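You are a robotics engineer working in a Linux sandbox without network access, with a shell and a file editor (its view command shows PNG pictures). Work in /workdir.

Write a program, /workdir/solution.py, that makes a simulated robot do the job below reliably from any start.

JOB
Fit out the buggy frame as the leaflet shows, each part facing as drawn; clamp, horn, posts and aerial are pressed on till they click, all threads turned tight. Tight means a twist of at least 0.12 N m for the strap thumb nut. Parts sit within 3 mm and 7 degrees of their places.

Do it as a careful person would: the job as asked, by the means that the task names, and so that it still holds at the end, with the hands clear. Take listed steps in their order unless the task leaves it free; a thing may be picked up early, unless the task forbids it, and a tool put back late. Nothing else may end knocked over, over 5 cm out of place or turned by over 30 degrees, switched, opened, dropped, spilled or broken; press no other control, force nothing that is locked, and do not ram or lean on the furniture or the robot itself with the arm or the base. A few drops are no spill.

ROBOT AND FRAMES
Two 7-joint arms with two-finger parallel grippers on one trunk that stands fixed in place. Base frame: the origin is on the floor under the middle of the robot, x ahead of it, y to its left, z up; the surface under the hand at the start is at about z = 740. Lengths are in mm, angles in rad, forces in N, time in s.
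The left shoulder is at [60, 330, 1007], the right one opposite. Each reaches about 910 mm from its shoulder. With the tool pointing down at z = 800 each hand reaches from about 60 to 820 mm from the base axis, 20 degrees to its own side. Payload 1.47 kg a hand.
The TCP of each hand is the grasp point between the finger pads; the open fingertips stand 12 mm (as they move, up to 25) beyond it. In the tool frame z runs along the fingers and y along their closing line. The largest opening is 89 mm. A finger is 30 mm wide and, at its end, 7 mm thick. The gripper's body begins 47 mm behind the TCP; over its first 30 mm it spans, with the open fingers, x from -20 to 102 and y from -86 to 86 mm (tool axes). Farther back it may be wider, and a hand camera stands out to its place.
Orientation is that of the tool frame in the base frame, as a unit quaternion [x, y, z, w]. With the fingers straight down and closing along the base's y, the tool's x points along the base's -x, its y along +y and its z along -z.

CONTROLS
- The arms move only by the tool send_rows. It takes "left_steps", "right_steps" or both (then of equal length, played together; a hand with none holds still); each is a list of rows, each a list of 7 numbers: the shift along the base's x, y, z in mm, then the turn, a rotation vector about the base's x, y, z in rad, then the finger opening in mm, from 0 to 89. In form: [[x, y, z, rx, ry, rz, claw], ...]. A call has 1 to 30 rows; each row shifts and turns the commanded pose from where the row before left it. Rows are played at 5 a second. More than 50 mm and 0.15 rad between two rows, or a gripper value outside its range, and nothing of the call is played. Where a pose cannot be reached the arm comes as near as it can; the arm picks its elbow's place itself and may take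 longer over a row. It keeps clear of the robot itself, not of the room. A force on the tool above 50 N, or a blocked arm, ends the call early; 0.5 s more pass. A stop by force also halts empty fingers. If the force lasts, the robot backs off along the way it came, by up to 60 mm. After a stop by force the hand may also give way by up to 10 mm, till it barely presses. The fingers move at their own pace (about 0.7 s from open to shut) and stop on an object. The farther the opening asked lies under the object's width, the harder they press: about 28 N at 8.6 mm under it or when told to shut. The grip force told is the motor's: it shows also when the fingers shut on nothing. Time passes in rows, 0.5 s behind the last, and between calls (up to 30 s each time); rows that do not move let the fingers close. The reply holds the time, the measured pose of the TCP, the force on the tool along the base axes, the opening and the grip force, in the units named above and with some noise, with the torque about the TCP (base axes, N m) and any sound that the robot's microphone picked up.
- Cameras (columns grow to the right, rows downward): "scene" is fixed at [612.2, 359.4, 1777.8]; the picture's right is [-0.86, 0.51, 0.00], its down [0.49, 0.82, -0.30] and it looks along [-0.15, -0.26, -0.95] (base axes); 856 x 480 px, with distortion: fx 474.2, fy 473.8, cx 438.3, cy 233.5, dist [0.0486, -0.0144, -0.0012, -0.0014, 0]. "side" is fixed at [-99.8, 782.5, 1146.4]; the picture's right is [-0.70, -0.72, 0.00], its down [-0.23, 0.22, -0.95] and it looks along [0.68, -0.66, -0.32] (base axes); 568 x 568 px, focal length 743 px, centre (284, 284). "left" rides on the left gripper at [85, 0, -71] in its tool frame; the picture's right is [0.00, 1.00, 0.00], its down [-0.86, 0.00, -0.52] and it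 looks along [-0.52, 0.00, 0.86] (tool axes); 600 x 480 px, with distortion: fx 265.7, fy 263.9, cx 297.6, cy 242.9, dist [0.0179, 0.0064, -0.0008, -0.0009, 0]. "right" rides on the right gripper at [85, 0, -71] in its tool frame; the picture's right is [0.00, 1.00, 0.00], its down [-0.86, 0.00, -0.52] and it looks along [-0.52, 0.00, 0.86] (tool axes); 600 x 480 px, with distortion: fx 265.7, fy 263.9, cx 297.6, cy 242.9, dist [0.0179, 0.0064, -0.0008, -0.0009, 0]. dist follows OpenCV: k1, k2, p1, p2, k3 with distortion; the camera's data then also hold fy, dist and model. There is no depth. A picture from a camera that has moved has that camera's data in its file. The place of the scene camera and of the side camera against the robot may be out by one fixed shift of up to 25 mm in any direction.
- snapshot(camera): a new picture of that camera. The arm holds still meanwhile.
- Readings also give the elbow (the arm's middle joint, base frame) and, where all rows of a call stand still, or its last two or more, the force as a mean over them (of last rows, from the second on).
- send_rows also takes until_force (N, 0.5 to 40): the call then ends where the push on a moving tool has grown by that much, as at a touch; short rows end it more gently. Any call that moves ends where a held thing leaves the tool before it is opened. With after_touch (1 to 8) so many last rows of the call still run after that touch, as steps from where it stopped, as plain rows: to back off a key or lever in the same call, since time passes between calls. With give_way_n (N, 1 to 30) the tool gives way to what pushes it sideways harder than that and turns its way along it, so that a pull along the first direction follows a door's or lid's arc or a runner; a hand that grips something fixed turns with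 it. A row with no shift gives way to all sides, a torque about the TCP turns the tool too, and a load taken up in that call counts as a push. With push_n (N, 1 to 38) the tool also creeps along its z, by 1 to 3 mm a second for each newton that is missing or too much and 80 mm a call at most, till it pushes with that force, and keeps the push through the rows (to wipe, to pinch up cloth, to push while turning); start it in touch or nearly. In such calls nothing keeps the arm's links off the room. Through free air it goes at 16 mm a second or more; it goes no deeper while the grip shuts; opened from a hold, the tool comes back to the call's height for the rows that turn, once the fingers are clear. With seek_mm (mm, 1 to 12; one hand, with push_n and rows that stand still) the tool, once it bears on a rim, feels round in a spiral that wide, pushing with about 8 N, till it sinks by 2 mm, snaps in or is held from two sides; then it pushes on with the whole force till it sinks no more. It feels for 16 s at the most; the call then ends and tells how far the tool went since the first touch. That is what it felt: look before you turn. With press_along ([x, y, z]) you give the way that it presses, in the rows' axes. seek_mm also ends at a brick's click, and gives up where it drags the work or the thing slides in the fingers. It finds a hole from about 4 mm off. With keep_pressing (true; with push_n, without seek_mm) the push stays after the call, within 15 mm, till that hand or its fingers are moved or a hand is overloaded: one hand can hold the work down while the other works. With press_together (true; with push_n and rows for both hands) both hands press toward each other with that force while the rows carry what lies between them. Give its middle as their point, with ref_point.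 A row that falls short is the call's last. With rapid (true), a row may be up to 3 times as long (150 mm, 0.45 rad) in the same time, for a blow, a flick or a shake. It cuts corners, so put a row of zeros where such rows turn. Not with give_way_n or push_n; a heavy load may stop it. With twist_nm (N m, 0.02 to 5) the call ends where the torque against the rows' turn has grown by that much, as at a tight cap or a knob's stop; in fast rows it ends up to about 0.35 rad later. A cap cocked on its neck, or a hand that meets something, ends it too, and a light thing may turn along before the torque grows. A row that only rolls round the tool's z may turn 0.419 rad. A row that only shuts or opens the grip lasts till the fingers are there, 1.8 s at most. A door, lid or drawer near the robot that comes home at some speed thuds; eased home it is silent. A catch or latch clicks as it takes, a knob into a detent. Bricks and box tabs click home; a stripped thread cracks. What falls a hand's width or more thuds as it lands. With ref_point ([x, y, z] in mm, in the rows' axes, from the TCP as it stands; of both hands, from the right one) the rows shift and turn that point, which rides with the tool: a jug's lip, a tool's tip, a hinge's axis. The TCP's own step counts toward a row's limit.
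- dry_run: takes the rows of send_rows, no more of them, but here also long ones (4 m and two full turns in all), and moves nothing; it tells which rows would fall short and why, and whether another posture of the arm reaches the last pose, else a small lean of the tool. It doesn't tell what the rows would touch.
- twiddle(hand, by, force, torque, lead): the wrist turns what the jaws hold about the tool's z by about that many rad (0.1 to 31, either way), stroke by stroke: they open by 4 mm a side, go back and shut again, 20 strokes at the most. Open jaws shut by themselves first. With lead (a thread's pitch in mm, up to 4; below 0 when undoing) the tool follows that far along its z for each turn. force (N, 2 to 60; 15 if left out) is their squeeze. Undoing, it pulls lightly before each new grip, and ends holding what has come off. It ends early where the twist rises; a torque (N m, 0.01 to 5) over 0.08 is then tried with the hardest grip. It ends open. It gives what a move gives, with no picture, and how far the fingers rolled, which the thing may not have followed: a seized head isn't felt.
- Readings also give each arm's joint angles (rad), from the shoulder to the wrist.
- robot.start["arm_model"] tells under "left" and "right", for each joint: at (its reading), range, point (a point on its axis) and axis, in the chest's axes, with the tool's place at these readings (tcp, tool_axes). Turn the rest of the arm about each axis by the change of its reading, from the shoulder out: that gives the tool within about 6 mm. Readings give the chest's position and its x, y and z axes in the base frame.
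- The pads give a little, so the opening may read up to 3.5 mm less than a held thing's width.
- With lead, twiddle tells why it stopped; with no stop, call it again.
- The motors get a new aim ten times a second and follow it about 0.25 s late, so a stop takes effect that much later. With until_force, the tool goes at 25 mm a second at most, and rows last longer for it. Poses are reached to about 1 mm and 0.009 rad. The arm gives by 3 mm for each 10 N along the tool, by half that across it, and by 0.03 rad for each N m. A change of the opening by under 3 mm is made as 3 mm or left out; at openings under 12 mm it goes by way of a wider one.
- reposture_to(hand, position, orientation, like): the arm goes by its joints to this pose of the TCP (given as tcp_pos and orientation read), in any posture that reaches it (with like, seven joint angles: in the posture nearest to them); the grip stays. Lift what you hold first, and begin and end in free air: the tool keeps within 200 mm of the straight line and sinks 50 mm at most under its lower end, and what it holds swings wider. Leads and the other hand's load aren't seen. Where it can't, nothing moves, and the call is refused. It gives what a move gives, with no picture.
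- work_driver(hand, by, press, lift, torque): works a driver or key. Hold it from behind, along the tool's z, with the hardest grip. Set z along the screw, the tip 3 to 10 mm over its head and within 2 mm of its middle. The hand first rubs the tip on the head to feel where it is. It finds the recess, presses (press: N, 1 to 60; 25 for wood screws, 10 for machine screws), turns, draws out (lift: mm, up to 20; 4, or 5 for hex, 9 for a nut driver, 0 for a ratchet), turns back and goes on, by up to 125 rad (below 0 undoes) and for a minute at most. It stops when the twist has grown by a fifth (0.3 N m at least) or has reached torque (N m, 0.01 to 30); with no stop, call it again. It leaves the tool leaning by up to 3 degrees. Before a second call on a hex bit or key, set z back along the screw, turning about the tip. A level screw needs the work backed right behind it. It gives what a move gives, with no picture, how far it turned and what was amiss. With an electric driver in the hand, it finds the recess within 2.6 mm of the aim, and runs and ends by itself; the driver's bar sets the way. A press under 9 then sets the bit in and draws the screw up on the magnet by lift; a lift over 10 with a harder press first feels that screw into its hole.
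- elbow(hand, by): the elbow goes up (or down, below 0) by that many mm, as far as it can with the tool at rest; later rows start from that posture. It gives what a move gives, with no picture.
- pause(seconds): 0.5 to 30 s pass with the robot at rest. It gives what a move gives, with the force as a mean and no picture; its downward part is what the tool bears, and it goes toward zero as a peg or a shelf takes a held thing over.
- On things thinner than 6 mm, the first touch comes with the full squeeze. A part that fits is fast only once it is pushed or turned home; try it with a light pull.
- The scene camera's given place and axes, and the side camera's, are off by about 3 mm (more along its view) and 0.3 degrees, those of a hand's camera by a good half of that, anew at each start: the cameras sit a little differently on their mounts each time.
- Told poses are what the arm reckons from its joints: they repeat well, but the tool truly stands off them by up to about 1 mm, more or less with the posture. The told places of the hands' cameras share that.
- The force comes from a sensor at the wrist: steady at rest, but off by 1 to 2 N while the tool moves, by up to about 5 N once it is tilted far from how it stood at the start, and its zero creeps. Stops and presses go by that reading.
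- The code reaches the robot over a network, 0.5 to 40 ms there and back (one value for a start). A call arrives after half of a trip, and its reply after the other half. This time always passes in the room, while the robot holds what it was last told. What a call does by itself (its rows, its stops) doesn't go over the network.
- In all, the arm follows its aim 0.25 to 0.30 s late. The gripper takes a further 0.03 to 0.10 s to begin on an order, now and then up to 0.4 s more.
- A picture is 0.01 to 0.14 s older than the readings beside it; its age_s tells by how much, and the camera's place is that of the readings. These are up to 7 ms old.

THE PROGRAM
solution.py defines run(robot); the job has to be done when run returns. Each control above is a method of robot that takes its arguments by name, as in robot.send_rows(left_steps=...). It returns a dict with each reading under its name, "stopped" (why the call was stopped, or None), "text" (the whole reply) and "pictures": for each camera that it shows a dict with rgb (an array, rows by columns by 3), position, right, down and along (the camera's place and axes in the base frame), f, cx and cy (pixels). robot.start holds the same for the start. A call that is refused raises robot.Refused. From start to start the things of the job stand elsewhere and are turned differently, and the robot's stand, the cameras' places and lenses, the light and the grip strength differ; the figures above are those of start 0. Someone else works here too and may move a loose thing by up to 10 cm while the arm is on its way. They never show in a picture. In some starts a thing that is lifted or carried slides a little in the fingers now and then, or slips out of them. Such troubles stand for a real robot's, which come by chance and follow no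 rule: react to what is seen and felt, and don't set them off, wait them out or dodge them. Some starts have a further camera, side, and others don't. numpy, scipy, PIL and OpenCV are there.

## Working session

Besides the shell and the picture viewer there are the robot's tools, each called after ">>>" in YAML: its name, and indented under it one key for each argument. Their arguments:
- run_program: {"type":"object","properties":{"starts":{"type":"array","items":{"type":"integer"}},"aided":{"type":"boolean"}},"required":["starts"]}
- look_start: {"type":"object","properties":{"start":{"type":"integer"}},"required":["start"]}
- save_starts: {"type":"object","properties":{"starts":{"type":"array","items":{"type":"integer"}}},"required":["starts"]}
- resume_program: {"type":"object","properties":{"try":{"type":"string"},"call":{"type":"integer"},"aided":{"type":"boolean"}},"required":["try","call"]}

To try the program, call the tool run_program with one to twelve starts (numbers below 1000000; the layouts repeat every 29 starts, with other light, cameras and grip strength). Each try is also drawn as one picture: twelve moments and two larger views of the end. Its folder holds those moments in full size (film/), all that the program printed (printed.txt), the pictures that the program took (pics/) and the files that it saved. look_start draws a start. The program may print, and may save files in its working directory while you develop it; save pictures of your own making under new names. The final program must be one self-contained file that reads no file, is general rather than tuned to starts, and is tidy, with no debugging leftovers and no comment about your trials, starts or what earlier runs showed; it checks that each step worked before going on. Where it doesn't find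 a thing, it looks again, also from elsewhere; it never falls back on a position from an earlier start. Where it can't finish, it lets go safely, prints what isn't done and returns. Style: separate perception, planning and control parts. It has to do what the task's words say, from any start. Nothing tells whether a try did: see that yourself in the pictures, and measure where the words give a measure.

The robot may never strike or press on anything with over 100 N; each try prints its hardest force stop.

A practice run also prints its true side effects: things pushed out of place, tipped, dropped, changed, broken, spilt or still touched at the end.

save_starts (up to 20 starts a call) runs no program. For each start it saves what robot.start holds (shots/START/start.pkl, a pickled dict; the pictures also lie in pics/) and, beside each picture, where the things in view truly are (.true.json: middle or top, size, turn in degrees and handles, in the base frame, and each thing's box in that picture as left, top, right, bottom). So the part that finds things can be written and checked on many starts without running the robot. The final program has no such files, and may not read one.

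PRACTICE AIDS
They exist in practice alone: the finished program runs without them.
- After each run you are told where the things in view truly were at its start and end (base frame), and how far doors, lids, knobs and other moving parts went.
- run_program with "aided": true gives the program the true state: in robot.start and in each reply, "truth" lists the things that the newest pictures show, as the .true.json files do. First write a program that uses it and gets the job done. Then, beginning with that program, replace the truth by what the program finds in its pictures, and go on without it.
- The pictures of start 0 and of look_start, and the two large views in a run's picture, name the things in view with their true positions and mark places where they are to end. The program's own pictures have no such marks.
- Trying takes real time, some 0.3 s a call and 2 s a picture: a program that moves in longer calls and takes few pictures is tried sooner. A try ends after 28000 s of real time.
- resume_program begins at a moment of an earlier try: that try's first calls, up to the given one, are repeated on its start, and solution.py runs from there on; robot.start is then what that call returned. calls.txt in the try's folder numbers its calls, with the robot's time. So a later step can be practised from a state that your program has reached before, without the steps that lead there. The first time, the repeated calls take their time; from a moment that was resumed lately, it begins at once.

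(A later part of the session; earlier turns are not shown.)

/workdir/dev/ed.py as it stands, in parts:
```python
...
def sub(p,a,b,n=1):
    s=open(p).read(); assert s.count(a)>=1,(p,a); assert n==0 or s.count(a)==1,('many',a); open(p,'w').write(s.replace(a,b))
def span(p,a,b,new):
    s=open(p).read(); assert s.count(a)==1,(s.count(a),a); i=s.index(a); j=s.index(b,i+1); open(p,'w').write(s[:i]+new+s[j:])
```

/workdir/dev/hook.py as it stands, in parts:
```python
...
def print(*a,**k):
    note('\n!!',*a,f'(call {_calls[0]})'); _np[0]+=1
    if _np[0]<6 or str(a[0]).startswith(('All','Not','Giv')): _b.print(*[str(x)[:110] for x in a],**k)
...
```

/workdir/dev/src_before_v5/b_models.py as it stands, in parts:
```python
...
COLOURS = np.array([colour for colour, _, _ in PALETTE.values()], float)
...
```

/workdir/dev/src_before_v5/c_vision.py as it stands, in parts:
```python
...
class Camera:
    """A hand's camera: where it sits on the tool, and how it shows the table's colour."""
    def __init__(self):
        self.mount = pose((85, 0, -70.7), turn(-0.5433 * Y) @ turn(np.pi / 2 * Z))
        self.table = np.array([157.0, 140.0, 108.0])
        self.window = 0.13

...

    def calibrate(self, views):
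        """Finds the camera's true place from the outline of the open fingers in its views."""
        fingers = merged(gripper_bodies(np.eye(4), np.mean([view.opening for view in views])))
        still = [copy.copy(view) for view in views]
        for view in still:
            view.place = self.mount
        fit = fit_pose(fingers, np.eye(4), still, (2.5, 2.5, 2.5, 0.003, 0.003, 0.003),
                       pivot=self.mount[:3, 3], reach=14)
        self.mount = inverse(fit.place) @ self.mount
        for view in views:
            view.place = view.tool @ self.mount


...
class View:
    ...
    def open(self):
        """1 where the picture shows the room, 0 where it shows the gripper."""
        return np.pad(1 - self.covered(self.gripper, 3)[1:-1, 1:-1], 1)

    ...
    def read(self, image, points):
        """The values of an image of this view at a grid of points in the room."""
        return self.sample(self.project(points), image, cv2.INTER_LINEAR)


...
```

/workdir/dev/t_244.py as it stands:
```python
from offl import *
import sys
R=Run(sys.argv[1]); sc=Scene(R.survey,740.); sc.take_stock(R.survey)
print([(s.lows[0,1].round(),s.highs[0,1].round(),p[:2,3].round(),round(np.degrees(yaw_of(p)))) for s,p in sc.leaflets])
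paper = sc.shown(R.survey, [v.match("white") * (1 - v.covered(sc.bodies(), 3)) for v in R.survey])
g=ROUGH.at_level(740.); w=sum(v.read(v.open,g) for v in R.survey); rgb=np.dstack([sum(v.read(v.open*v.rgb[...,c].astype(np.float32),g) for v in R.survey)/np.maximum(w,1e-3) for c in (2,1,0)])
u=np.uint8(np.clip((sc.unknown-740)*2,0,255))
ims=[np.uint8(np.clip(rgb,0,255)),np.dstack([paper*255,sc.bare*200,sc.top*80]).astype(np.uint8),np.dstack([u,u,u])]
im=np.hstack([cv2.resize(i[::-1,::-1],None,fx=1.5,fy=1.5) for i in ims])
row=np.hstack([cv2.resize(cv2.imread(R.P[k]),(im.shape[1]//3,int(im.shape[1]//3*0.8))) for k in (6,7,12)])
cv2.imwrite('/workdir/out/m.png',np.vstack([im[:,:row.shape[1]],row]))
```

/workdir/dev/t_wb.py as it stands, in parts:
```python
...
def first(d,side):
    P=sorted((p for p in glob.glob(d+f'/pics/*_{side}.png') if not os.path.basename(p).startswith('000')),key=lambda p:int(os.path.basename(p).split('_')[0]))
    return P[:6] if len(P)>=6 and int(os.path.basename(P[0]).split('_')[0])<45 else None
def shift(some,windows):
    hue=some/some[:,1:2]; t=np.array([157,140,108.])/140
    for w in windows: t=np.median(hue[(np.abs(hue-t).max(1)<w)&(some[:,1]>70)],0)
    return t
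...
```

```bash
cd /workdir; cat dev/ed.py; grep -n "cam\.table\|cam\.window\|\.window\|camera\.table" -r dev/*.py | grep -v final_ | grep -v last_dev | head; cat dev/build.sh; cat dev/hook.py; cd dev; python3 t_wb.py | tail -22
```

```text
M='dev/src/b_models.py'; S='dev/src/d_search.py'; P='dev/src/e_planning.py'; C='dev/src/f_control.py'; V='dev/src/c_vision.py'; G='dev/src/a_geometry.py'
def sub(p,a,b,n=1):
    s=open(p).read(); assert s.count(a)>=1,(p,a); assert n==0 or s.count(a)==1,('many',a); open(p,'w').write(s.replace(a,b))
def span(p,a,b,new):
    s=open(p).read(); assert s.count(a)==1,(s.count(a),a); i=s.index(a); j=s.index(b,i+1); open(p,'w').write(s[:i]+new+s[j:])
dev/hook.py:44:    _looks.append(dict(side=self.side,mount=cam.mount,table=cam.table,window=cam.window,opening=self.opening,tool=self.tool,angles=self.angles,before=_state(self),truth=_truth[0]))
# build.sh            -> final program (lines marked "# DEV" are left out)
# build.sh dev [RESUME [ONLY]] -> with the hook
cd /workdir
if [ -z "$1" ]; then cat dev/src/*.py | grep -v '# DEV$' > solution.py
else cat dev/src/*.py > solution.py
  R=None; [ -n "$2" ] && [ "$2" != "-" ] && R="'/workdir/runs/$2.pkl'"
  printf '\n\nRESUME=%s\nONLY=%s\n' "$R" "${3:-None}" >> solution.py; cat dev/hook.py >> solution.py; [ -n "$EXTRA" ] && cat dev/$EXTRA >> solution.py
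fi
python3 -c "import ast;ast.parse(open('/workdir/solution.py').read())"; wc -l solution.py


# ---- dev hook (not part of the final program)
import pickle as _pk, traceback as _tb, time as _time, builtins as _b
np.set_printoptions(suppress=True,linewidth=200)
_looks=[]; _job=[]; _log=open('log.txt','w'); _calls=[0]
def note(*a,end='\n'): _b.print(*a,end=end,file=_log,flush=True)
_np=[0]
def print(*a,**k):
    note('\n!!',*a,f'(call {_calls[0]})'); _np[0]+=1
    if _np[0]<6 or str(a[0]).startswith(('All','Not','Giv')): _b.print(*[str(x)[:110] for x in a],**k)
def note_fit(name,fit,before,near):
    change=fit.place@inverse(before)
    note(f"{name} {fit.share:.2f}",*(carry(change,near)-near).round(1),"|",*np.degrees(rotvec_of(change[:3,:3])).round(1),end="; ")
def brief(r): return ' / '.join(l for l in r['text'].split('\n') if not l.startswith(('left_','right_','chest','clock','truth','left joints','right joints')))[:500]
_TRUE={'servo':'steering servo','receiver':'receiver','controller':'speed controller','motor':'buggy motor','pack':'drive pack','horn':'servo horn','clamp':'motor clamp','buffer':'front buffer','strap':'pack strap','brace':'buffer brace','nut':'strap thumb nut','tall stay':'tall blue damper stay','short stay':'short red damper stay','post':'body post'}
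_truth=[[]]
def true_places(job,thing):
    T=[t for t in _truth[0] if t['name']==_TRUE.get(thing.name)]
    if not T: return ''
    t=min(T,key=lambda t:np.linalg.norm(thing.middle-t['centre']))
    c=carry(thing.place,thing.kind.shape.corners); tilt=np.degrees(np.arccos(np.clip(thing.place[2,2],-1,1)))
    return f"TRUE {(t['centre']-thing.middle).round(1)} tilt {t.get('tilt')}/{tilt:.0f} yaw {t['yaw']}/{np.degrees(yaw_of(thing.place)):.0f}"
class _Counting:
    def __init__(s,robot,start): s._r=robot; s.start=start; s.Refused=robot.Refused
    def __getattr__(s,name):
        f=getattr(s._r,name)
        def g(**k):
            _calls[0]+=1
            r=f(**k)
            if r.get('truth'): _truth[0]=r['truth']
            if r.get('heard') and r['heard']!='snap': note(f'[call {_calls[0]} heard {r["heard"]}]')
            if r.get('stopped') and not any(w in r['stopped'] for w in ('as much as was asked','it sank and bears','torque asked')): note(f'[call {_calls[0]} {name} stopped: {r["stopped"]}]')
            return r
        return g
def _state(hand):
    sc=_job[0].scene
    return dict(things=[(t.name,t.place.copy(),t.score,t.seated) for t in sc.things] if sc else [],
                held=sc.things.index(hand.thing) if hand.thing else None,hold=None if hand.hold is None else hand.hold.copy())
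_look=Hand.look
def _hlook(self):
    cam=copy.copy(self.camera)
    v=_look(self)
    _looks.append(dict(side=self.side,mount=cam.mount,table=cam.table,window=cam.window,opening=self.opening,tool=self.tool,angles=self.angles,before=_state(self),truth=_truth[0]))
    note(f'#{len(_looks)-1}',end=' ')
    return v
Hand.look=_hlook
_play=Hand.play
def _hplay(self,*a,**k):
    if _looks and 'after' not in _looks[-1]: _looks[-1]['after']=_state(_job[0].hands[_looks[-1]['side']])
    return _play(self,*a,**k)
Hand.play=_hplay
def _scene_dict(sc): return dict({k:v for k,v in sc.__dict__.items() if k not in('things','haunts')},leaflets=[(a.lows[0,1],a.highs[0,1],p) for a,p in sc.leaflets]) if sc else None
def _plain(r): return {k:v for k,v in r.items() if k!='pictures'}
_init=Job.__init__
_saved=_pk.load(open(RESUME,'rb')) if RESUME else None
def _jinit(self,robot):
    _init(self,_Counting(robot,_saved['start'] if _saved else robot.start)); _job.append(self)
Job.__init__=_jinit
def _checkpoint(job,label):
    hands={s:dict(cam=h.camera.__dict__,reply=_plain(h.reply),parked=h.parked,claw=h.claw) for s,h in job.hands.items()}
    _pk.dump(dict(start=_plain(job.robot.start),calls=_calls[0],scene=_scene_dict(job.scene),hands=hands,done=_done,
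                  things=[(t.name,t.place,t.score,t.seated) for t in job.scene.things]),open(f'state{label}.pkl','wb'))
    note(f'<<state{label} call {_calls[0]} clock {max(h.reply["clock"] for h in job.hands.values())} real {_time.time()-_t0:.0f} cpu {_time.process_time():.0f}>>')
_done=[]; _t0=_time.time()
_survey=Job.survey
def _hsurvey(self):
    if not _saved:
        _survey(self); note('missing',self.scene.missing()); return _checkpoint(self,'S')
    _calls[0]=_saved['calls']; _done.extend(_saved['done'])
    self.scene=Scene.__new__(Scene); self.scene.__dict__.update(_saved['scene']); self.scene.haunts=[]; self.scene.leaflets=[(leaflet_shape(a,b),p) for a,b,p in self.scene.leaflets]; self.scene.things=[Thing(*t) for t in _saved['things']]
    for t in self.scene.things: t.place=pose(t.place[:3,3],Rotation.from_matrix(t.place[:3,:3]).as_matrix())
    for s,h in self.hands.items():
        d=_saved['hands'][s]; h.camera.__dict__.update(d['cam']); h.read(d['reply']); h.parked,h.claw=d['parked'],d['claw']
Job.survey=_hsurvey
_fit=Job.fit
def _hfit(self,step):
    i=[k for k,s in enumerate(STEPS) if s is step][0]
    if (i in _done and self.fitted(step)) or (ONLY is not None and i not in ONLY): return
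    _fit(self,step); _done.append(i); _checkpoint(self,i)
Job.fit=_hfit
_recheck=Job.recheck
Job.recheck=lambda self,step: _recheck(self,step) if self.fitted(step) else None
_run=run
def run(robot):
    try: _run(robot)
    except Exception: note(_tb.format_exc()); _b.print(_tb.format_exc()[-300:])
    finally:
        if _looks and 'after' not in _looks[-1]: _looks[-1]['after']=_state(_job[0].hands[_looks[-1]['side']])
        _pk.dump((_looks,_scene_dict(_job[0].scene),_plain(_job[0].robot.start)),open('looks.pkl','wb'))
88
[1.127 0.791] [0.037 0.034] [1.05  0.701] [1.234 0.928] share min 0.21 bright 112 178
0.05 061_start244 right [1.127 0.877] [1.097 0.928] [1.095 0.93 ] 0.47 150
0.022 060_start233 left [1.212 0.723] [1.234 0.701] [1.237 0.702] 0.3 134
0.018 053_start232 left [1.192 0.756] [1.207 0.739] [1.212 0.734] 0.3 157
0.018 055_start232 left [1.193 0.757] [1.206 0.739] [1.212 0.734] 0.3 157
0.012 061_start253 left [1.131 0.771] [1.141 0.76 ] [1.143 0.759] 0.26 132
0.011 060_start241 left [1.112 0.753] [1.121 0.742] [1.124 0.74 ] 0.31 148
0.01 060_start236 left [1.132 0.775] [1.14  0.765] [1.139 0.767] 0.26 124
0.01 055_start225 left [1.116 0.75 ] [1.123 0.74 ] [1.124 0.738] 0.44 134
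0.01 061_start251 left [1.151 0.769] [1.161 0.76 ] [1.129 0.822] 0.42 145
0.01 053_start225 left [1.116 0.75 ] [1.123 0.74 ] [1.125 0.739] 0.44 133
first vs all [(np.float64(0.073), '053_start231', 'right'), (np.float64(0.125), '061_start246', 'left'), (np.float64(0.142), '059_start217', 'left'), (np.float64(0.144), '053_start230', 'left'), (np.float64(0.144), '059_start230', 'left'), (np.float64(0.149), '061_start254', 'left')]
table/housing [  1.094   0.823 138.773   1.03    0.962] [ 0.024  0.026 31.707  0.037  0.042] [ 1.033  0.763 72.     0.954  0.848] [  1.149   0.902 233.      1.141   1.101]
[('053_start228', 'left', array([  1.04,   0.88, 121.  ,   1.08,   0.93])), ('059_start228', 'left', array([  1.04,   0.88, 121.  ,   1.08,   0.93])), ('060_start233', 'right', array([  1.15,   0.77, 160.  ,   1.  ,   0.98])), ('060_start236', 'left', array([ 1.05,  0.87, 72.  ,  1.08,  0.88])), ('060_start236', 'right', array([  1.03,   0.9 , 104.  ,   1.09,   0.88])), ('060_start237', 'left', array([  1.04,   0.9 , 120.  ,   1.04,   0.87])), ('060_start238', 'right', array([  1.15,   0.77, 173.  ,   1.02,   0.97])), ('061_start244', 'left', array([  1.08,   0.84, 138.  ,   0.99,   1.01])), ('061_start244', 'right', array([  1.08,   0.84, 189.  ,   1.02,   1.1 ])), ('061_start247', 'left', array([  1.13,   0.76, 122.  ,   1.07,   0.97])), ('061_start247', 'right', array([ 1.15,  0.77, 88.  ,  1.03,  0.97]))]
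```

```bash
cd /workdir; sed -n 1,40p dev/src/b_models.py; sed -n 95,286p dev/src/b_models.py
```

```text
# ======================================================================================
# Models of the things
# ======================================================================================

# Each colour as it looks in even light, and how much darker and brighter it may be lit.
PALETTE = {
    "table": ((170, 150, 115), 0.5, 1.4), "black": ((58, 57, 55), 0.3, 1.7),
    "plate": ((130, 135, 137), 0.55, 1.2), "steel": ((175, 175, 172), 0.4, 1.5),
    "white": ((185, 182, 173), 0.6, 1.4), "red": ((175, 45, 42), 0.4, 1.5),
    "green": ((52, 112, 58), 0.45, 1.6), "orange": ((190, 102, 42), 0.5, 1.4),
    "purple": ((105, 68, 145), 0.35, 1.5), "yellow": ((185, 150, 42), 0.45, 1.4),
    "blue": ((42, 92, 160), 0.4, 1.5), "lime": ((160, 170, 45), 0.5, 1.4),
    "brass": ((165, 120, 50), 0.5, 1.4), "board": ((140, 105, 70), 0.55, 1.2),
    "hole": ((20, 20, 20), 0.0, 3.0), "finger": ((35, 34, 32), 0.3, 1.7),
}
GREYS = ("black", "plate", "steel", "white")
VIVID = ("red", "green", "orange", "purple", "blue")
COLOUR_NAMES = list(PALETTE)
COLOURS = np.array([colour for colour, _, _ in PALETTE.values()], float)
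# Colour steps are weighed so that a change of hue counts for more than a shadow.
_SHADE = unit(COLOURS[0])
CONTRAST = 2.0 * np.eye(3) - 1.3 * np.outer(_SHADE, _SHADE)


def block(colour, x, y, length, width, low, high, sharp=True):
    return box(colour, x - length / 2, x + length / 2, y - width / 2, y + width / 2, low, high, sharp)


def walls(colour, x, y, length, width, low, high, thick=2.5):
    """Four walls round a pocket of the given inner size."""
    return [wall for side in (0.5, -0.5) for wall in (
        block(colour, x, y + side * (width + thick), length + 2 * thick, thick, low, high),
        block(colour, x + side * (length + thick), y, thick, width, low, high))]


def chamfered(a, b, cut):
    return mirrored([(a, b - cut), (a - cut, b), (cut - a, b), (-a, b - cut)])


def hole(x, y, level, radius):
    underside looks much like its top. Its weight is in N.
    """
    solids: list
    key: str
    rests: list
    turns: int = 1
    pinches: list = ()
    spares: list = ()
    spacing: float = 1.5
    usual: int = 1
    rounding: float = 0.0
    two_faced: bool = False
    weight: float = 0.5

    def shape(self):
        return Shape(self.solids, self.spacing, self.rounding)

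    def variants(self, place):
        return [place @ flat_pose(0, 0, 0, 2 * np.pi * k / self.turns) for k in range(self.turns)]

    def downs(self):
        """For each of its rests, all the like directions."""
        return np.array([[like[:3, :3] @ unit(down) for like in self.variants(np.eye(4))] for down in self.rests])

    def tipped(self, down, towards):
        """Directions from a rest's towards another one that, pointing down, let it fall back on that rest."""
        axis = np.cross(unit(down), towards)
        ways = turn(np.outer(np.arange(6) * 0.2, unit(axis))) @ unit(down)
        heights = ((self.shape.corners - self.shape.skin.mean(0)) @ ways.T).max(0)
        rising = np.cumprod(np.diff(heights) > 0.1) * (np.linalg.norm(axis) > 0.1)
        return [ways[k] for k in (2, 4) if rising[k]]

    def resting(self, down, x, y, level, yaw):
        """Its pose with that direction down and its middle over x, y."""
        axes = turn(Z * yaw) @ Rotation.align_vectors([-Z], [down])[0].as_matrix()
        middle = axes @ self.shape.middle
        return pose((x - middle[0], y - middle[1], level - (self.shape.corners @ axes[2]).min()), axes)


ROUND = 24
SOCKET = 28, 79  # where a stay stands on the rack; the other one mirrors it
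KINDS = {
    "frame": Kind(frame_solids(), "plate", [-Z], spacing=2.0),
    "rack": Kind([block("board", 0, 0, 108, 220, 0, 8)], "board", [-Z], 2, spacing=2.0),
    "holders": Kind([wall for side in (1, -1) for wall in walls("board", side * SOCKET[0], SOCKET[1], 6.5, 31.5, 8, 17)]
                    + [peg("board", x, y, 8, 17, 2.5, sides=8) for x in (30, -30) for y in (15, -33, -81)],
                    "board", [-Z], spacing=2.0),
    "cradle": Kind([block("board", 0, 0, 82, 62, 0, 8)], "board", [-Z], 2, spacing=2.0),
    "servo": Kind([block("purple", 0, 0, 40, 20, 0, 25.6), block("black", 0, 0, 40, 20, 25.6, 35),
                   peg("black", 10, 0, 35, 37.7, 6.4), peg("brass", 10, 0, 37.7, 40.7, 2.5, sides=12),
                   peg("brass", 10, 0, 40.7, 43.3, 2.5, 1, sides=12)],
                  "purple", [-Z, Y, -Y, X, -X, (-0.29, 0, 1)], 1, [((0, 0, 22), Y, 20), ((0, 0, 22), X, 40)]),
    "receiver": Kind([block("orange", 0, 0, 26, 30, 0, 18)]
                     + [block("black", x, y, 2.9, 6.9, 18, 18.1)
                        for x in (-7.5, -2.5, 2.5, 7.5) for y in (9.5, -9.5)],
                     "orange", [-Z, Y, X, Z], 2, [((0, 0, 15.5), Y, 30), ((0, 0, 15.5), X, 26)],
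                     [((0, 0, 4), Y, 30), ((0, 0, 4), X, 26)], rounding=1.3),
    "controller": Kind([block("green", 0, 0, 34, 32, 0, 16.5)]
                       + [block("steel", 0, 4.06 * k, 28, 1.5, 16.5, 23) for k in range(-3, 4)],
                       "green", [-Z, Y, X, Z], 2, [((0, 0, 15.5), Y, 32), ((0, 0, 15.5), X, 34)],
                       [((0, 0, 5), Y, 32), ((0, 0, 5), X, 34)], rounding=0.4),
    "motor": Kind([peg("steel", 0, 0, -24.5, 16, 18, sides=32), peg("red", 0, 0, 16, 24.5, 18, sides=32),
                   peg("brass", 0, 0, -37.5, -30.5, 5.5, sides=12)],
                  "steel", [-X, Z], ROUND, [((0, 0, 0), Y, 36)], rounding=0.9, weight=1.8),
    "pack": Kind([block("yellow", 0, 0, 119.4, 46, 0, 23), block("black", 0, 0, 99.6, 29.8, 23, 23.1)]
                 + [block("black", x, 0, 6.3, 46, 0, 23) for x in (62.85, -62.85)],
                 "yellow", [-Z, Y, Z, X], 2, [((0, 0, 17), Y, 46)],
                 [((0, 0, 11.5), Z, 23), ((-30, 0, 17), Y, 46), ((-30, 0, 6), Y, 46), ((-30, 0, 11.5), Z, 23)],
                 rounding=0.8, weight=3.4),
    "horn": Kind([peg("red", 0, 0, 0, 12.3, 6.9, sides=24), box("red", -3, 3, -24.6, -5, 7.7, 11.9),
                  peg("steel", 0, 0, 12.3, 13.8, 2.2, sides=10, sharp=False),
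                  peg("steel", 0, -20.8, 11.9, 16.5, 1.9, sides=8, sharp=False), hole(0, 0, 0, 3.3)],
                 "red", [(1, -0.156, 0), (-1, -0.156, 0), -Z, (0, -0.4, -0.917), (0, 0.13, 1)], 1,
                 [((0, 0, 10), X, 13.9), ((-1.3, -8.8, 9.8), (0.154, 0.988, 0), 31.8),
                  ((1.3, -8.8, 9.8), (-0.154, 0.988, 0), 31.8), ((0, 0, 6.9), Z, 13.8)],
                 [((0, 0, 3), X, 13.9), ((0, -8.8, 8.5), (0, 1, -0.13), 32.6)],
                 spacing=1.0, usual=3, rounding=0.5, two_faced=True),
    "clamp": Kind([block("yellow", 0, 0, 15.6, 59.6, 37.6, 45.7)]
                  + [block("yellow", 0, y, 15.6, 7.6, 0.3, 37.6) for y in (26, -26)],
                  "yellow", [X, -Z, Z, Y], 2,
                  [((0, 0, 34), Y, 59.6), ((0, 0, 41), X, 15.6), ((0, 0, 41.6), Z, 8.1)],
                  [((0, 0, 18), Y, 59.6), ((-4, 0, 22), Y, 59.6)]),
    "buffer": Kind([slab("black", mirrored([(22.8, 8), (19, 25.6), (8.9, 44.9), (-7.1, 61.8), (-18, 61.8)]), 0, 17.8),
                    hole(0, 28, 17.8, 3.5), hole(0, -28, 17.8, 3.5)],
                   "black", [-Z, -X], 1, [((2.4, 0, 10), X, 40.8)], [((16, 0, 8.9), Z, 17.8)]),
    "strap": Kind([slab("white", chamfered(88, 9, 4), 0, 5.2), block("white", 0, 0, 51, 7.2, 5.2, 17.5),
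                   hole(78, 0, 5.2, 3), hole(-78, 0, 5.2, 3)],
                  "white", [-Z, (0, 1, 0.44), Z], 2, [((0, 0, 14.5), Y, 7.2), ((0, 0, 14.5), X, 51)],
                  [((44, -7, 2.6), Z, 5.2), ((0, 0, 2.6), Y, 18)]),
    "brace": Kind([slab("white", chamfered(12, 45, 5), 0, 4.2), block("white", 0, 0, 7, 26.8, 4.2, 15.5),
                   hole(0, 28, 4.2, 3.5), hole(0, -28, 4.2, 3.5)],
                  "white", [-Z, (1, 0, 0.75), Z], 2, [((0, 0, 13.4), X, 7), ((0, 0, 13.4), Y, 26.8)],
                  [((-9, 32, 2.1), Z, 4.2), ((0, 0, 2.1), X, 24)]),
    "nut": Kind([peg("red", 0, 0, 3, 11.5, 10.9, sides=28), peg("red", 0, 0, 0, 3, 7), hole(0, 0, 11.5, 2.8),
                 hole(0, 0, 0, 2.8)], "red", [-Z, Z, X], ROUND, [((0, 0, 7.5), Y, 21.8)],
                [((0, 0, 3.5), Y, 21.8)], spacing=1.0, two_faced=True),
    "tall stay": Kind(stay_solids("blue", 52), "blue", [-Z, X, Z], 2, [((0, 0, 40), X, 5)],
                      [((-2.5, 0, 45), Y, 84), ((-2.5, 0, 26), Z, 52), ((0, 0, 10), X, 5)]),
    "short stay": Kind(stay_solids("red", 38), "red", [-Z, X, Z], 2, [((0, 0, 27), X, 5)],
                       [((-2.5, 0, 31), Y, 84), ((-2.5, 0, 19), Z, 38), ((0, 0, 10), X, 5)]),
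    "post": Kind([peg("black", 0, 0, 0, 16.6, 6.9), peg("black", 0, 0, 16.6, 20, 6.9, 3.45),
                  peg("black", 0, 0, 20, 55.3, 3.45, sides=16), peg("black", 0, 0, 55.3, 59.5, 3.45, 2, sides=16)],
                 "black", [-Z, (1, 0, 0.09)], ROUND, [((0, 0, 32), Y, 6.9)], [((0, 0, 9), Y, 13.8)],
                 spacing=1.0),
    "aerial": Kind([peg("lime", 0, 0, 0, 17, 6.2), peg("lime", 0, 0, 17, 21, 6.2, 1.5),
                    peg("lime", 0, 0, 21, 89.6, 1.5, sides=12), peg("black", 0, 0, 89.6, 96.7, 2.4, sides=12)],
                   "lime", [-Z, (1, 0, 0.048)], ROUND, [((0, 0, 33), Y, 3)],
                   [((0, 0, 9), Y, 12.4), ((0, 0, 60), Y, 3)], spacing=1.0),
}


SPLINE = (10, 0, 37.7)
STAYS = ("tall stay", "short stay")
RACKED = STAYS + ("post", "aerial")


@dataclass
class Step:
    """A part's seat in the frame's axes, how far it slides in, and how it is made fast.

    A part with a crown is pressed on that point by the shut fingers, any other one on its shoulder.
    """
    name: str
    seat: np.ndarray
    entry: float
    fastening: str = None
    crown: tuple = None


STEPS = [
    Step("servo", pose((73, 36, 3.9)), 6.2),
    Step("receiver", pose((30, 36, 3.9)), 6.2),
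    Step("controller", pose((-12, 36, 3.9)), 6.2),
    Step("motor", pose((-66, 38, 21.7), np.array([Z, -Y, X]).T), 8.0),
    Step("pack", pose((0, -38, 3.9)), 7.3),
    Step("horn", pose((83, 36, 41.6)), 5.6, "click", (0, 0, 13)),
    Step("clamp", pose((-66, 38, 3.9)), 6.5, "click", (0, 0, 45.7)),
    Step("buffer", pose((186, 0, 3.9)), 31.2),
    Step("strap", pose((0, -38, 27.3)), 12.0),
    Step("brace", pose((186, 0, 21.8)), 13.3),
    Step("nut", pose((78, -38, 32.7)), 7.0, "thread"),
    Step("nut", pose((-78, -38, 32.7)), 7.0, "thread"),
    Step("tall stay", pose((-128.5, 0, 29.9)), 8.2),
    Step("short stay", pose((128.5, 0, 29.9)), 8.2),
    Step("post", pose((186, 28, 26.7)), 8.4, "click"),
    Step("post", pose((186, -28, 26.7)), 8.4, "click"),
    Step("aerial", pose((58, 63, 11.6)), 6.6, "click"),
]


def finger_outline(half_width, tip, cut):
    return [(-half_width, -38), (half_width, -38), (half_width, tip - cut), (half_width - cut, tip),
            (cut - half_width, tip), (-half_width, tip - cut)]


# A finger has its origin at the tip of its pad's face; a knuckle swings about the x axis.
FINGER = Shape([slab("finger", finger_outline(14.4, -1.8, 1.7), -0.1, 1.9, axis=1),
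                slab("finger", finger_outline(15.9, -0.7, 2.4), 1.9, 6.7, axis=1),
                box("finger", -7.9, 7.9, 6.7, 13.6, -45, -9.1)], 1.5)
LINK = Shape([slab("finger", [(4, -39), (15, -39), (44, -70), (40, -80), (20, -66), (4, -50)], -8, 8, axis=0,
                   sharp=False)], 4.0)
KNUCKLE = Shape([box("finger", -15, 15, 0, 62, -7, 7, sharp=False)], 4.0)
PALM = Shape([Solid("white", *[np.array([(x, 50, z), (x, -50, z), (-x, -50, z), (-x, 50, z)], float)
                               for x, z in ((24, -48), (38, -100))], sharp=False)], 4.0)
CASING = Shape([box("white", -40, 40, -48, 48, -185, -100, sharp=False),
                box("black", -56, -30, -17, 17, -121, -83, sharp=False),
                slab("black", [(102, -61), (70, -78), (30, -130), (36, -150), (118, -88)], -19, 19, axis=1,
                     sharp=False)], 5.0)


def fingertip(opening):
    """How far the fingertips stand beyond the TCP."""
    return np.sqrt(55 ** 2 - (opening / 2 - 8.95) ** 2) - 29.6


def gripper_bodies(tool, opening):
    """The two fingers, then the rest of the gripper that its own camera sees."""
    sides = [tool, tool @ flat_pose(0, 0, 0, np.pi)]
    tips = [side @ pose((0, opening / 2, fingertip(opening))) for side in sides]
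    swing = pose((0, 20, -74.5), turn(X * np.arccos((opening / 2 - 8.95) / 55)))
    return ([(FINGER, tip) for tip in tips] + [(LINK, tip) for tip in tips]
            + [(KNUCKLE, side @ swing) for side in sides] + [(PALM, tool)])


def merged(bodies):
    """One shape from several bodies (shape, pose)."""
    return Shape([Solid(s.colour, carry(place, s.bottom), carry(place, s.top), s.sharp)
                  for shape, place in bodies for s in shape.solids], 1.5)
```

```bash
cd /workdir; python3 - <<'E'
import sys; sys.path.insert(0,'dev')
from ed import *
span(V,'''        self.table = np.array([157.0, 140.0, 108.0])''','''    def calibrate(self, views):''','''        self.table = None

    def table_pixels(self, rgb, window):
        """Pixels of a picture with about the table's hue, or else that colour alone."""
        some = rgb[:440:4, ::4].reshape(-1, 3) + 1.0
        off = np.abs(some / some[:, 1:2] - self.table / self.table[1]).max(1)
        some = some[(off < window) & (some[:, 1] > 70)]
        return some if len(some) > 300 else self.table[None]

    def balanced(self, rgb):
        """The picture with the table top brought to its usual colour."""
        if self.table is None:  # the gripper's white body, at the lower edge, gives a first idea of the colour cast
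            white = np.median(rgb[-12:-2, 200:400], (0, 1)) + 1
            self.table = (153, 140, 115) * white / white[1]
            for window in (0.1, 0.07, 0.05, 0.05):
                self.table = np.median(self.table_pixels(rgb, window), 0)
        self.table = self.table * np.median(self.table_pixels(rgb, 0.05)[:, 1]) / self.table[1]
        return (rgb * (COLOURS[0] / self.table)).astype(np.float32)

''')
sub('dev/hook.py','window=cam.window,','window=0.05,')
E
cat dev/lib.py; cat > dev/t_wb2.py <<'E'
from lib import *
exec(open('t_wb.py').read().split('rows=[]')[0])
out=[]
for d in sorted(glob.glob('/workdir/runs/0[3-6]*')):
    for side in ('left','right'):
        P=first(d,side)
        if not P: continue
        im=cv2.imread(P[0])[...,::-1]; c=Camera(); c.balanced(im)
        new=shift(im[:440:4,::4].reshape(-1,3)+1.0,[.25,.16,.1,.07,.05,.05])
        out.append((np.abs(c.table/c.table[1]-new).max().round(3),d[-12:],side,c.table.round()))
print(len(out)); [print(o) for o in sorted(out,key=lambda o:-o[0])[:5]]
E
cd dev; python3 t_wb2.py; python3 t_244.py 061_start244
```

```text
import glob,os,json,sys
for _f in sorted(glob.glob('/workdir/dev/src/*.py')):
    exec(compile(open(_f).read(),_f,'exec'))
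def loadpic(path):
    p=json.load(open(path[:-4]+'.json')); p['rgb']=cv2.imread(path)[...,::-1].copy(); return p
def draw(view,shape,place,others=(),k=3,pad=15,im=None):
    o=Outline(view,shape,place,others)
    if not len(o.local): return np.zeros((10,10,3),np.uint8)
    off,tr=o.offsets(o.strengths(3),np.zeros(len(o.local)),1.2)
    lo=np.maximum(o.pixels.min(0)-pad,0).astype(int); hi=(o.pixels.max(0)+pad).astype(int)
    im=np.clip(255*(np.clip(view.rgb[lo[1]:hi[1],lo[0]:hi[0],::-1],0,255)/255)**0.75,0,255).astype(np.uint8)
    if k>20: k=k/max(im.shape[:2])
    im=cv2.resize(im,None,fx=k,fy=k,interpolation=cv2.INTER_CUBIC)
    for p,t,f in zip(o.pixels,tr,off):
        q=((p-lo+0.5)*k-0.5)
        cv2.circle(im,tuple(int(round(v)) for v in q),1,(0,255,0) if t>0.3 and abs(f)<1 else (255,0,255),-1)
    return im
import pickle,time
np.set_printoptions(suppress=True,linewidth=200,precision=3)
def quat_pose(p,q): return pose(p,Rotation.from_quat(q).as_matrix())
def load_survey(s,run='012',verbose=False):
    st,log=pickle.load(open(f'/workdir/runs/{run}_start{s}/survey.pkl','rb')); views=[]; cams={}
    for h in ('left','right'):
        cam=cams[h]=Camera()
        vs=[View(p,cam,T,o) for side,p,T,o,q in log if side==h]
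        cam.calibrate([v for v in vs if v.opening>88]); verbose=False
        for v in vs: v.place=v.tool@cam.mount
        C=inverse(Camera().mount)@cam.mount
        if verbose: print(s,h,'share',round(fit.share,2),fit.count,'corr',C[:3,3],rotvec_of(C[:3,:3])*1000,'mount',cam.mount[:3,3])
        views+=vs
    return st,views,cams
TRUE={'servo':'steering servo','receiver':'receiver','controller':'speed controller','motor':'buggy motor','pack':'drive pack','horn':'servo horn','clamp':'motor clamp','buffer':'front buffer','strap':'pack strap','brace':'buffer brace','nut':'strap thumb nut','tall stay':'tall blue damper stay','short stay':'short red damper stay','post':'body post'}
def truth(s):
    T={}
    for f in glob.glob(f'/workdir/shots/{s%29}/pics/000_*.true.json'):
        for t in json.load(open(f))['things']: T[(t['name'],tuple(t['centre']))]=t
    return list(T.values())
def off_truth(th,T):
    c=[t for t in T if t['name']==TRUE.get(th.name)]
    if not c: return f'{th.middle.round(0)} {np.degrees(yaw_of(th.place)):.0f}'
    t=min(c,key=lambda t:np.linalg.norm(th.middle-t['centre'])); d=np.linalg.norm(th.middle-t['centre'])
    return f'{d:.1f}'
class Run:
    def __init__(s,name):
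        s.dir=glob.glob(f'/workdir/runs/{name}*')[0]; s.looks,s.scene_dict,s.start=pickle.load(open(s.dir+'/looks.pkl','rb'))
        s.files=[f for f in sorted(glob.glob(s.dir+'/pics/*.png'),key=lambda f:int(os.path.basename(f).split('_')[0])) if not os.path.basename(f).startswith('000') and ('left' in f or 'right' in f)]
        s.files=s.files[len(s.files)-len(s.looks):]
    def view(s,n):
        l=s.looks[n]; cam=Camera.__new__(Camera); cam.__dict__.update({k:l[k] for k in ('mount','table','window')})
        return View(loadpic(s.files[n]),cam,l['tool'],l['opening'])
    def scene(s,n,when='before'):
        l=s.looks[n]; d=l.get(when) or s.looks[n+1]['before']; sc=Scene.__new__(Scene); sc.__dict__.update(s.scene_dict); sc.leaflets=[(leaflet_shape(a,b),p) for a,b,p in sc.leaflets]; sc.things=[Thing(*t) for t in d['things']]
        held=None
        if d['held'] is not None: held=sc.things[d['held']]; held.place=l['tool']@d['hold']
        return sc,held
def tile(ims,cols,size=330):
    out=[]
    for im in ims:
        k=size/max(im.shape[:2]); im=cv2.resize(im,None,fx=k,fy=k) if abs(k-1)>0.02 else im
        t=np.zeros((size,size,3),np.uint8); t[:im.shape[0],:im.shape[1]]=im[:size,:size]; out.append(t)
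    while len(out)%cols: out.append(out[0]*0)
    return np.vstack([np.hstack(out[i:i+cols]) for i in range(0,len(out),cols)])

def told_place(picture):
    u, _, v = np.linalg.svd(np.array([picture["right"], picture["down"], picture["along"]]).T)
    return pose(picture["position"], u @ v)
def note(*a,end='\n'):
    if os.environ.get('NOTE'): print(*a,end=end)
def note_fit(name,fit,before,near):
    change=fit.place@inverse(before)
    print(f"{name} {fit.share:.2f}",*(carry(change,near)-near).round(1),"|",*np.degrees(rotvec_of(change[:3,:3])).round(1),end="; ")
def load_state(name):
    d=pickle.load(open(f'/workdir/runs/{name}.pkl','rb')); sc=Scene.__new__(Scene); sc.__dict__.update(d['scene']); sc.leaflets=[(leaflet_shape(a,b),p) for a,b,p in sc.leaflets]; sc.things=[Thing(*t) for t in d['things']]
    R=type('R',(),{'start':d['start']}); hands={h:Hand(R,h) for h in ('left','right')}
    for s,h in hands.items(): h.read(d['hands'][s]['reply']); h.parked=d['hands'][s]['parked']; h.camera.__dict__.update(d['hands'][s]['cam'])
    return sc,hands
88
(np.float64(0.019), '061_start251', 'right', array([146., 123.,  91.]))
(np.float64(0.016), '055_start231', 'right', array([168., 155., 121.]))
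(np.float64(0.015), '055_start232', 'left', array([190., 156., 113.]))
(np.float64(0.013), '055_start231', 'left', array([160., 152., 119.]))
(np.float64(0.012), '053_start231', 'left', array([160., 152., 119.]))
[(np.float64(-339.0), np.float64(83.0), array([647.,  62.]), 6), (np.float64(-722.0), np.float64(-458.0), array([602.,   0.]), 0)]
```

View /workdir/out/m.png

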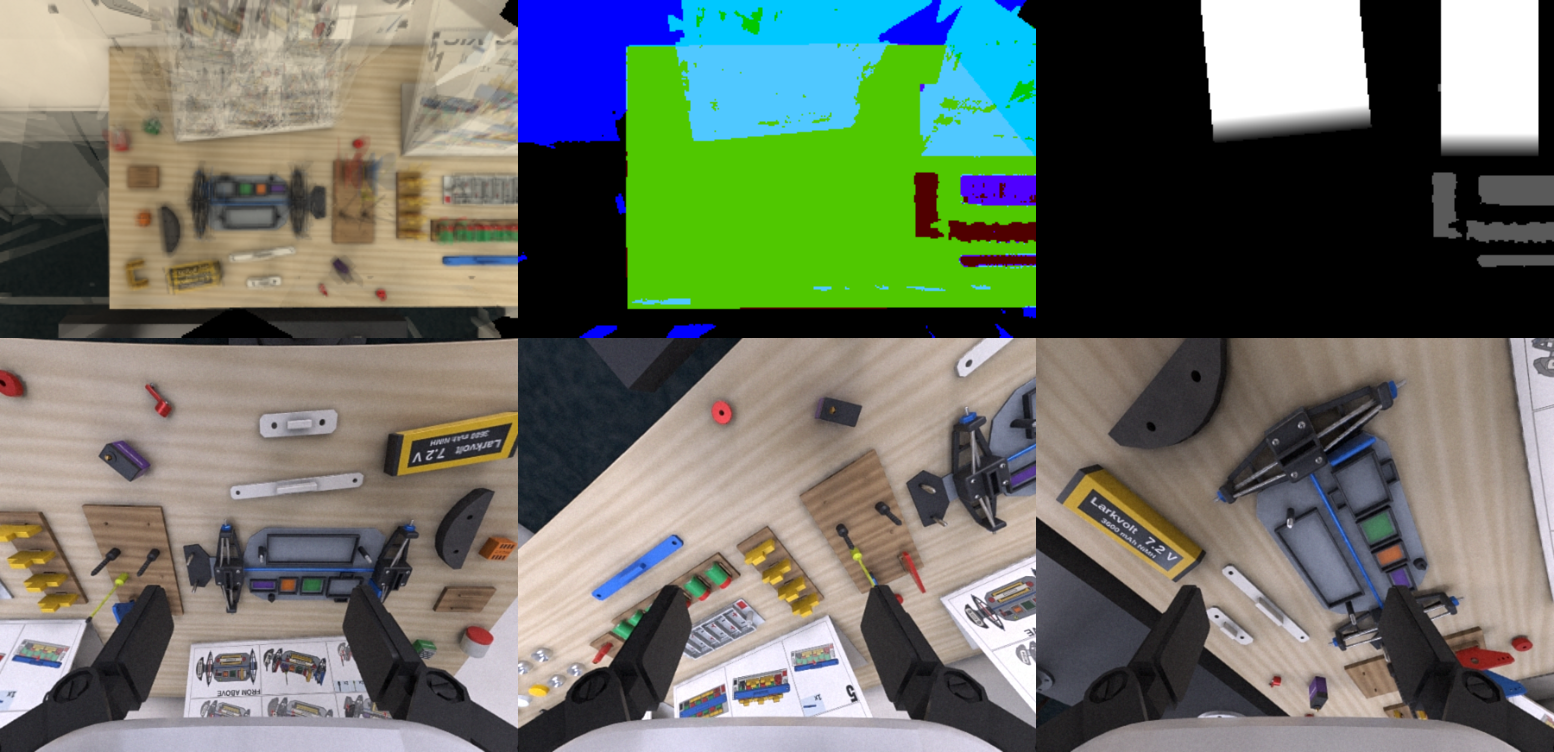

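```bash
cd /workdir; bash dev/build.sh dev - '[0,1,2,3,4,5,6,8,10,11]'; cat dev/sum.sh
```

```text
2658 solution.py
# sum.sh RUN: mishaps of each start, short
for d in /workdir/runs/$1_start*; do echo "=== ${d##*start}"; grep -a '^!!\|^DROPPED\|passed its limit' $d/log.txt | sed -E 's/.*passed its limit at ([0-9]+).*/FORCE \1/; s/ \(call [0-9]+\)//; s/^!! //; s/[a-z ]+: the //; s/ +/ /g' | grep -av 'moved in the\|slipped' | cut -c1-60 | uniq -c | sed -E 's/^ +1 //; s/^ +//' | tr '\n' '|'; echo; done
```

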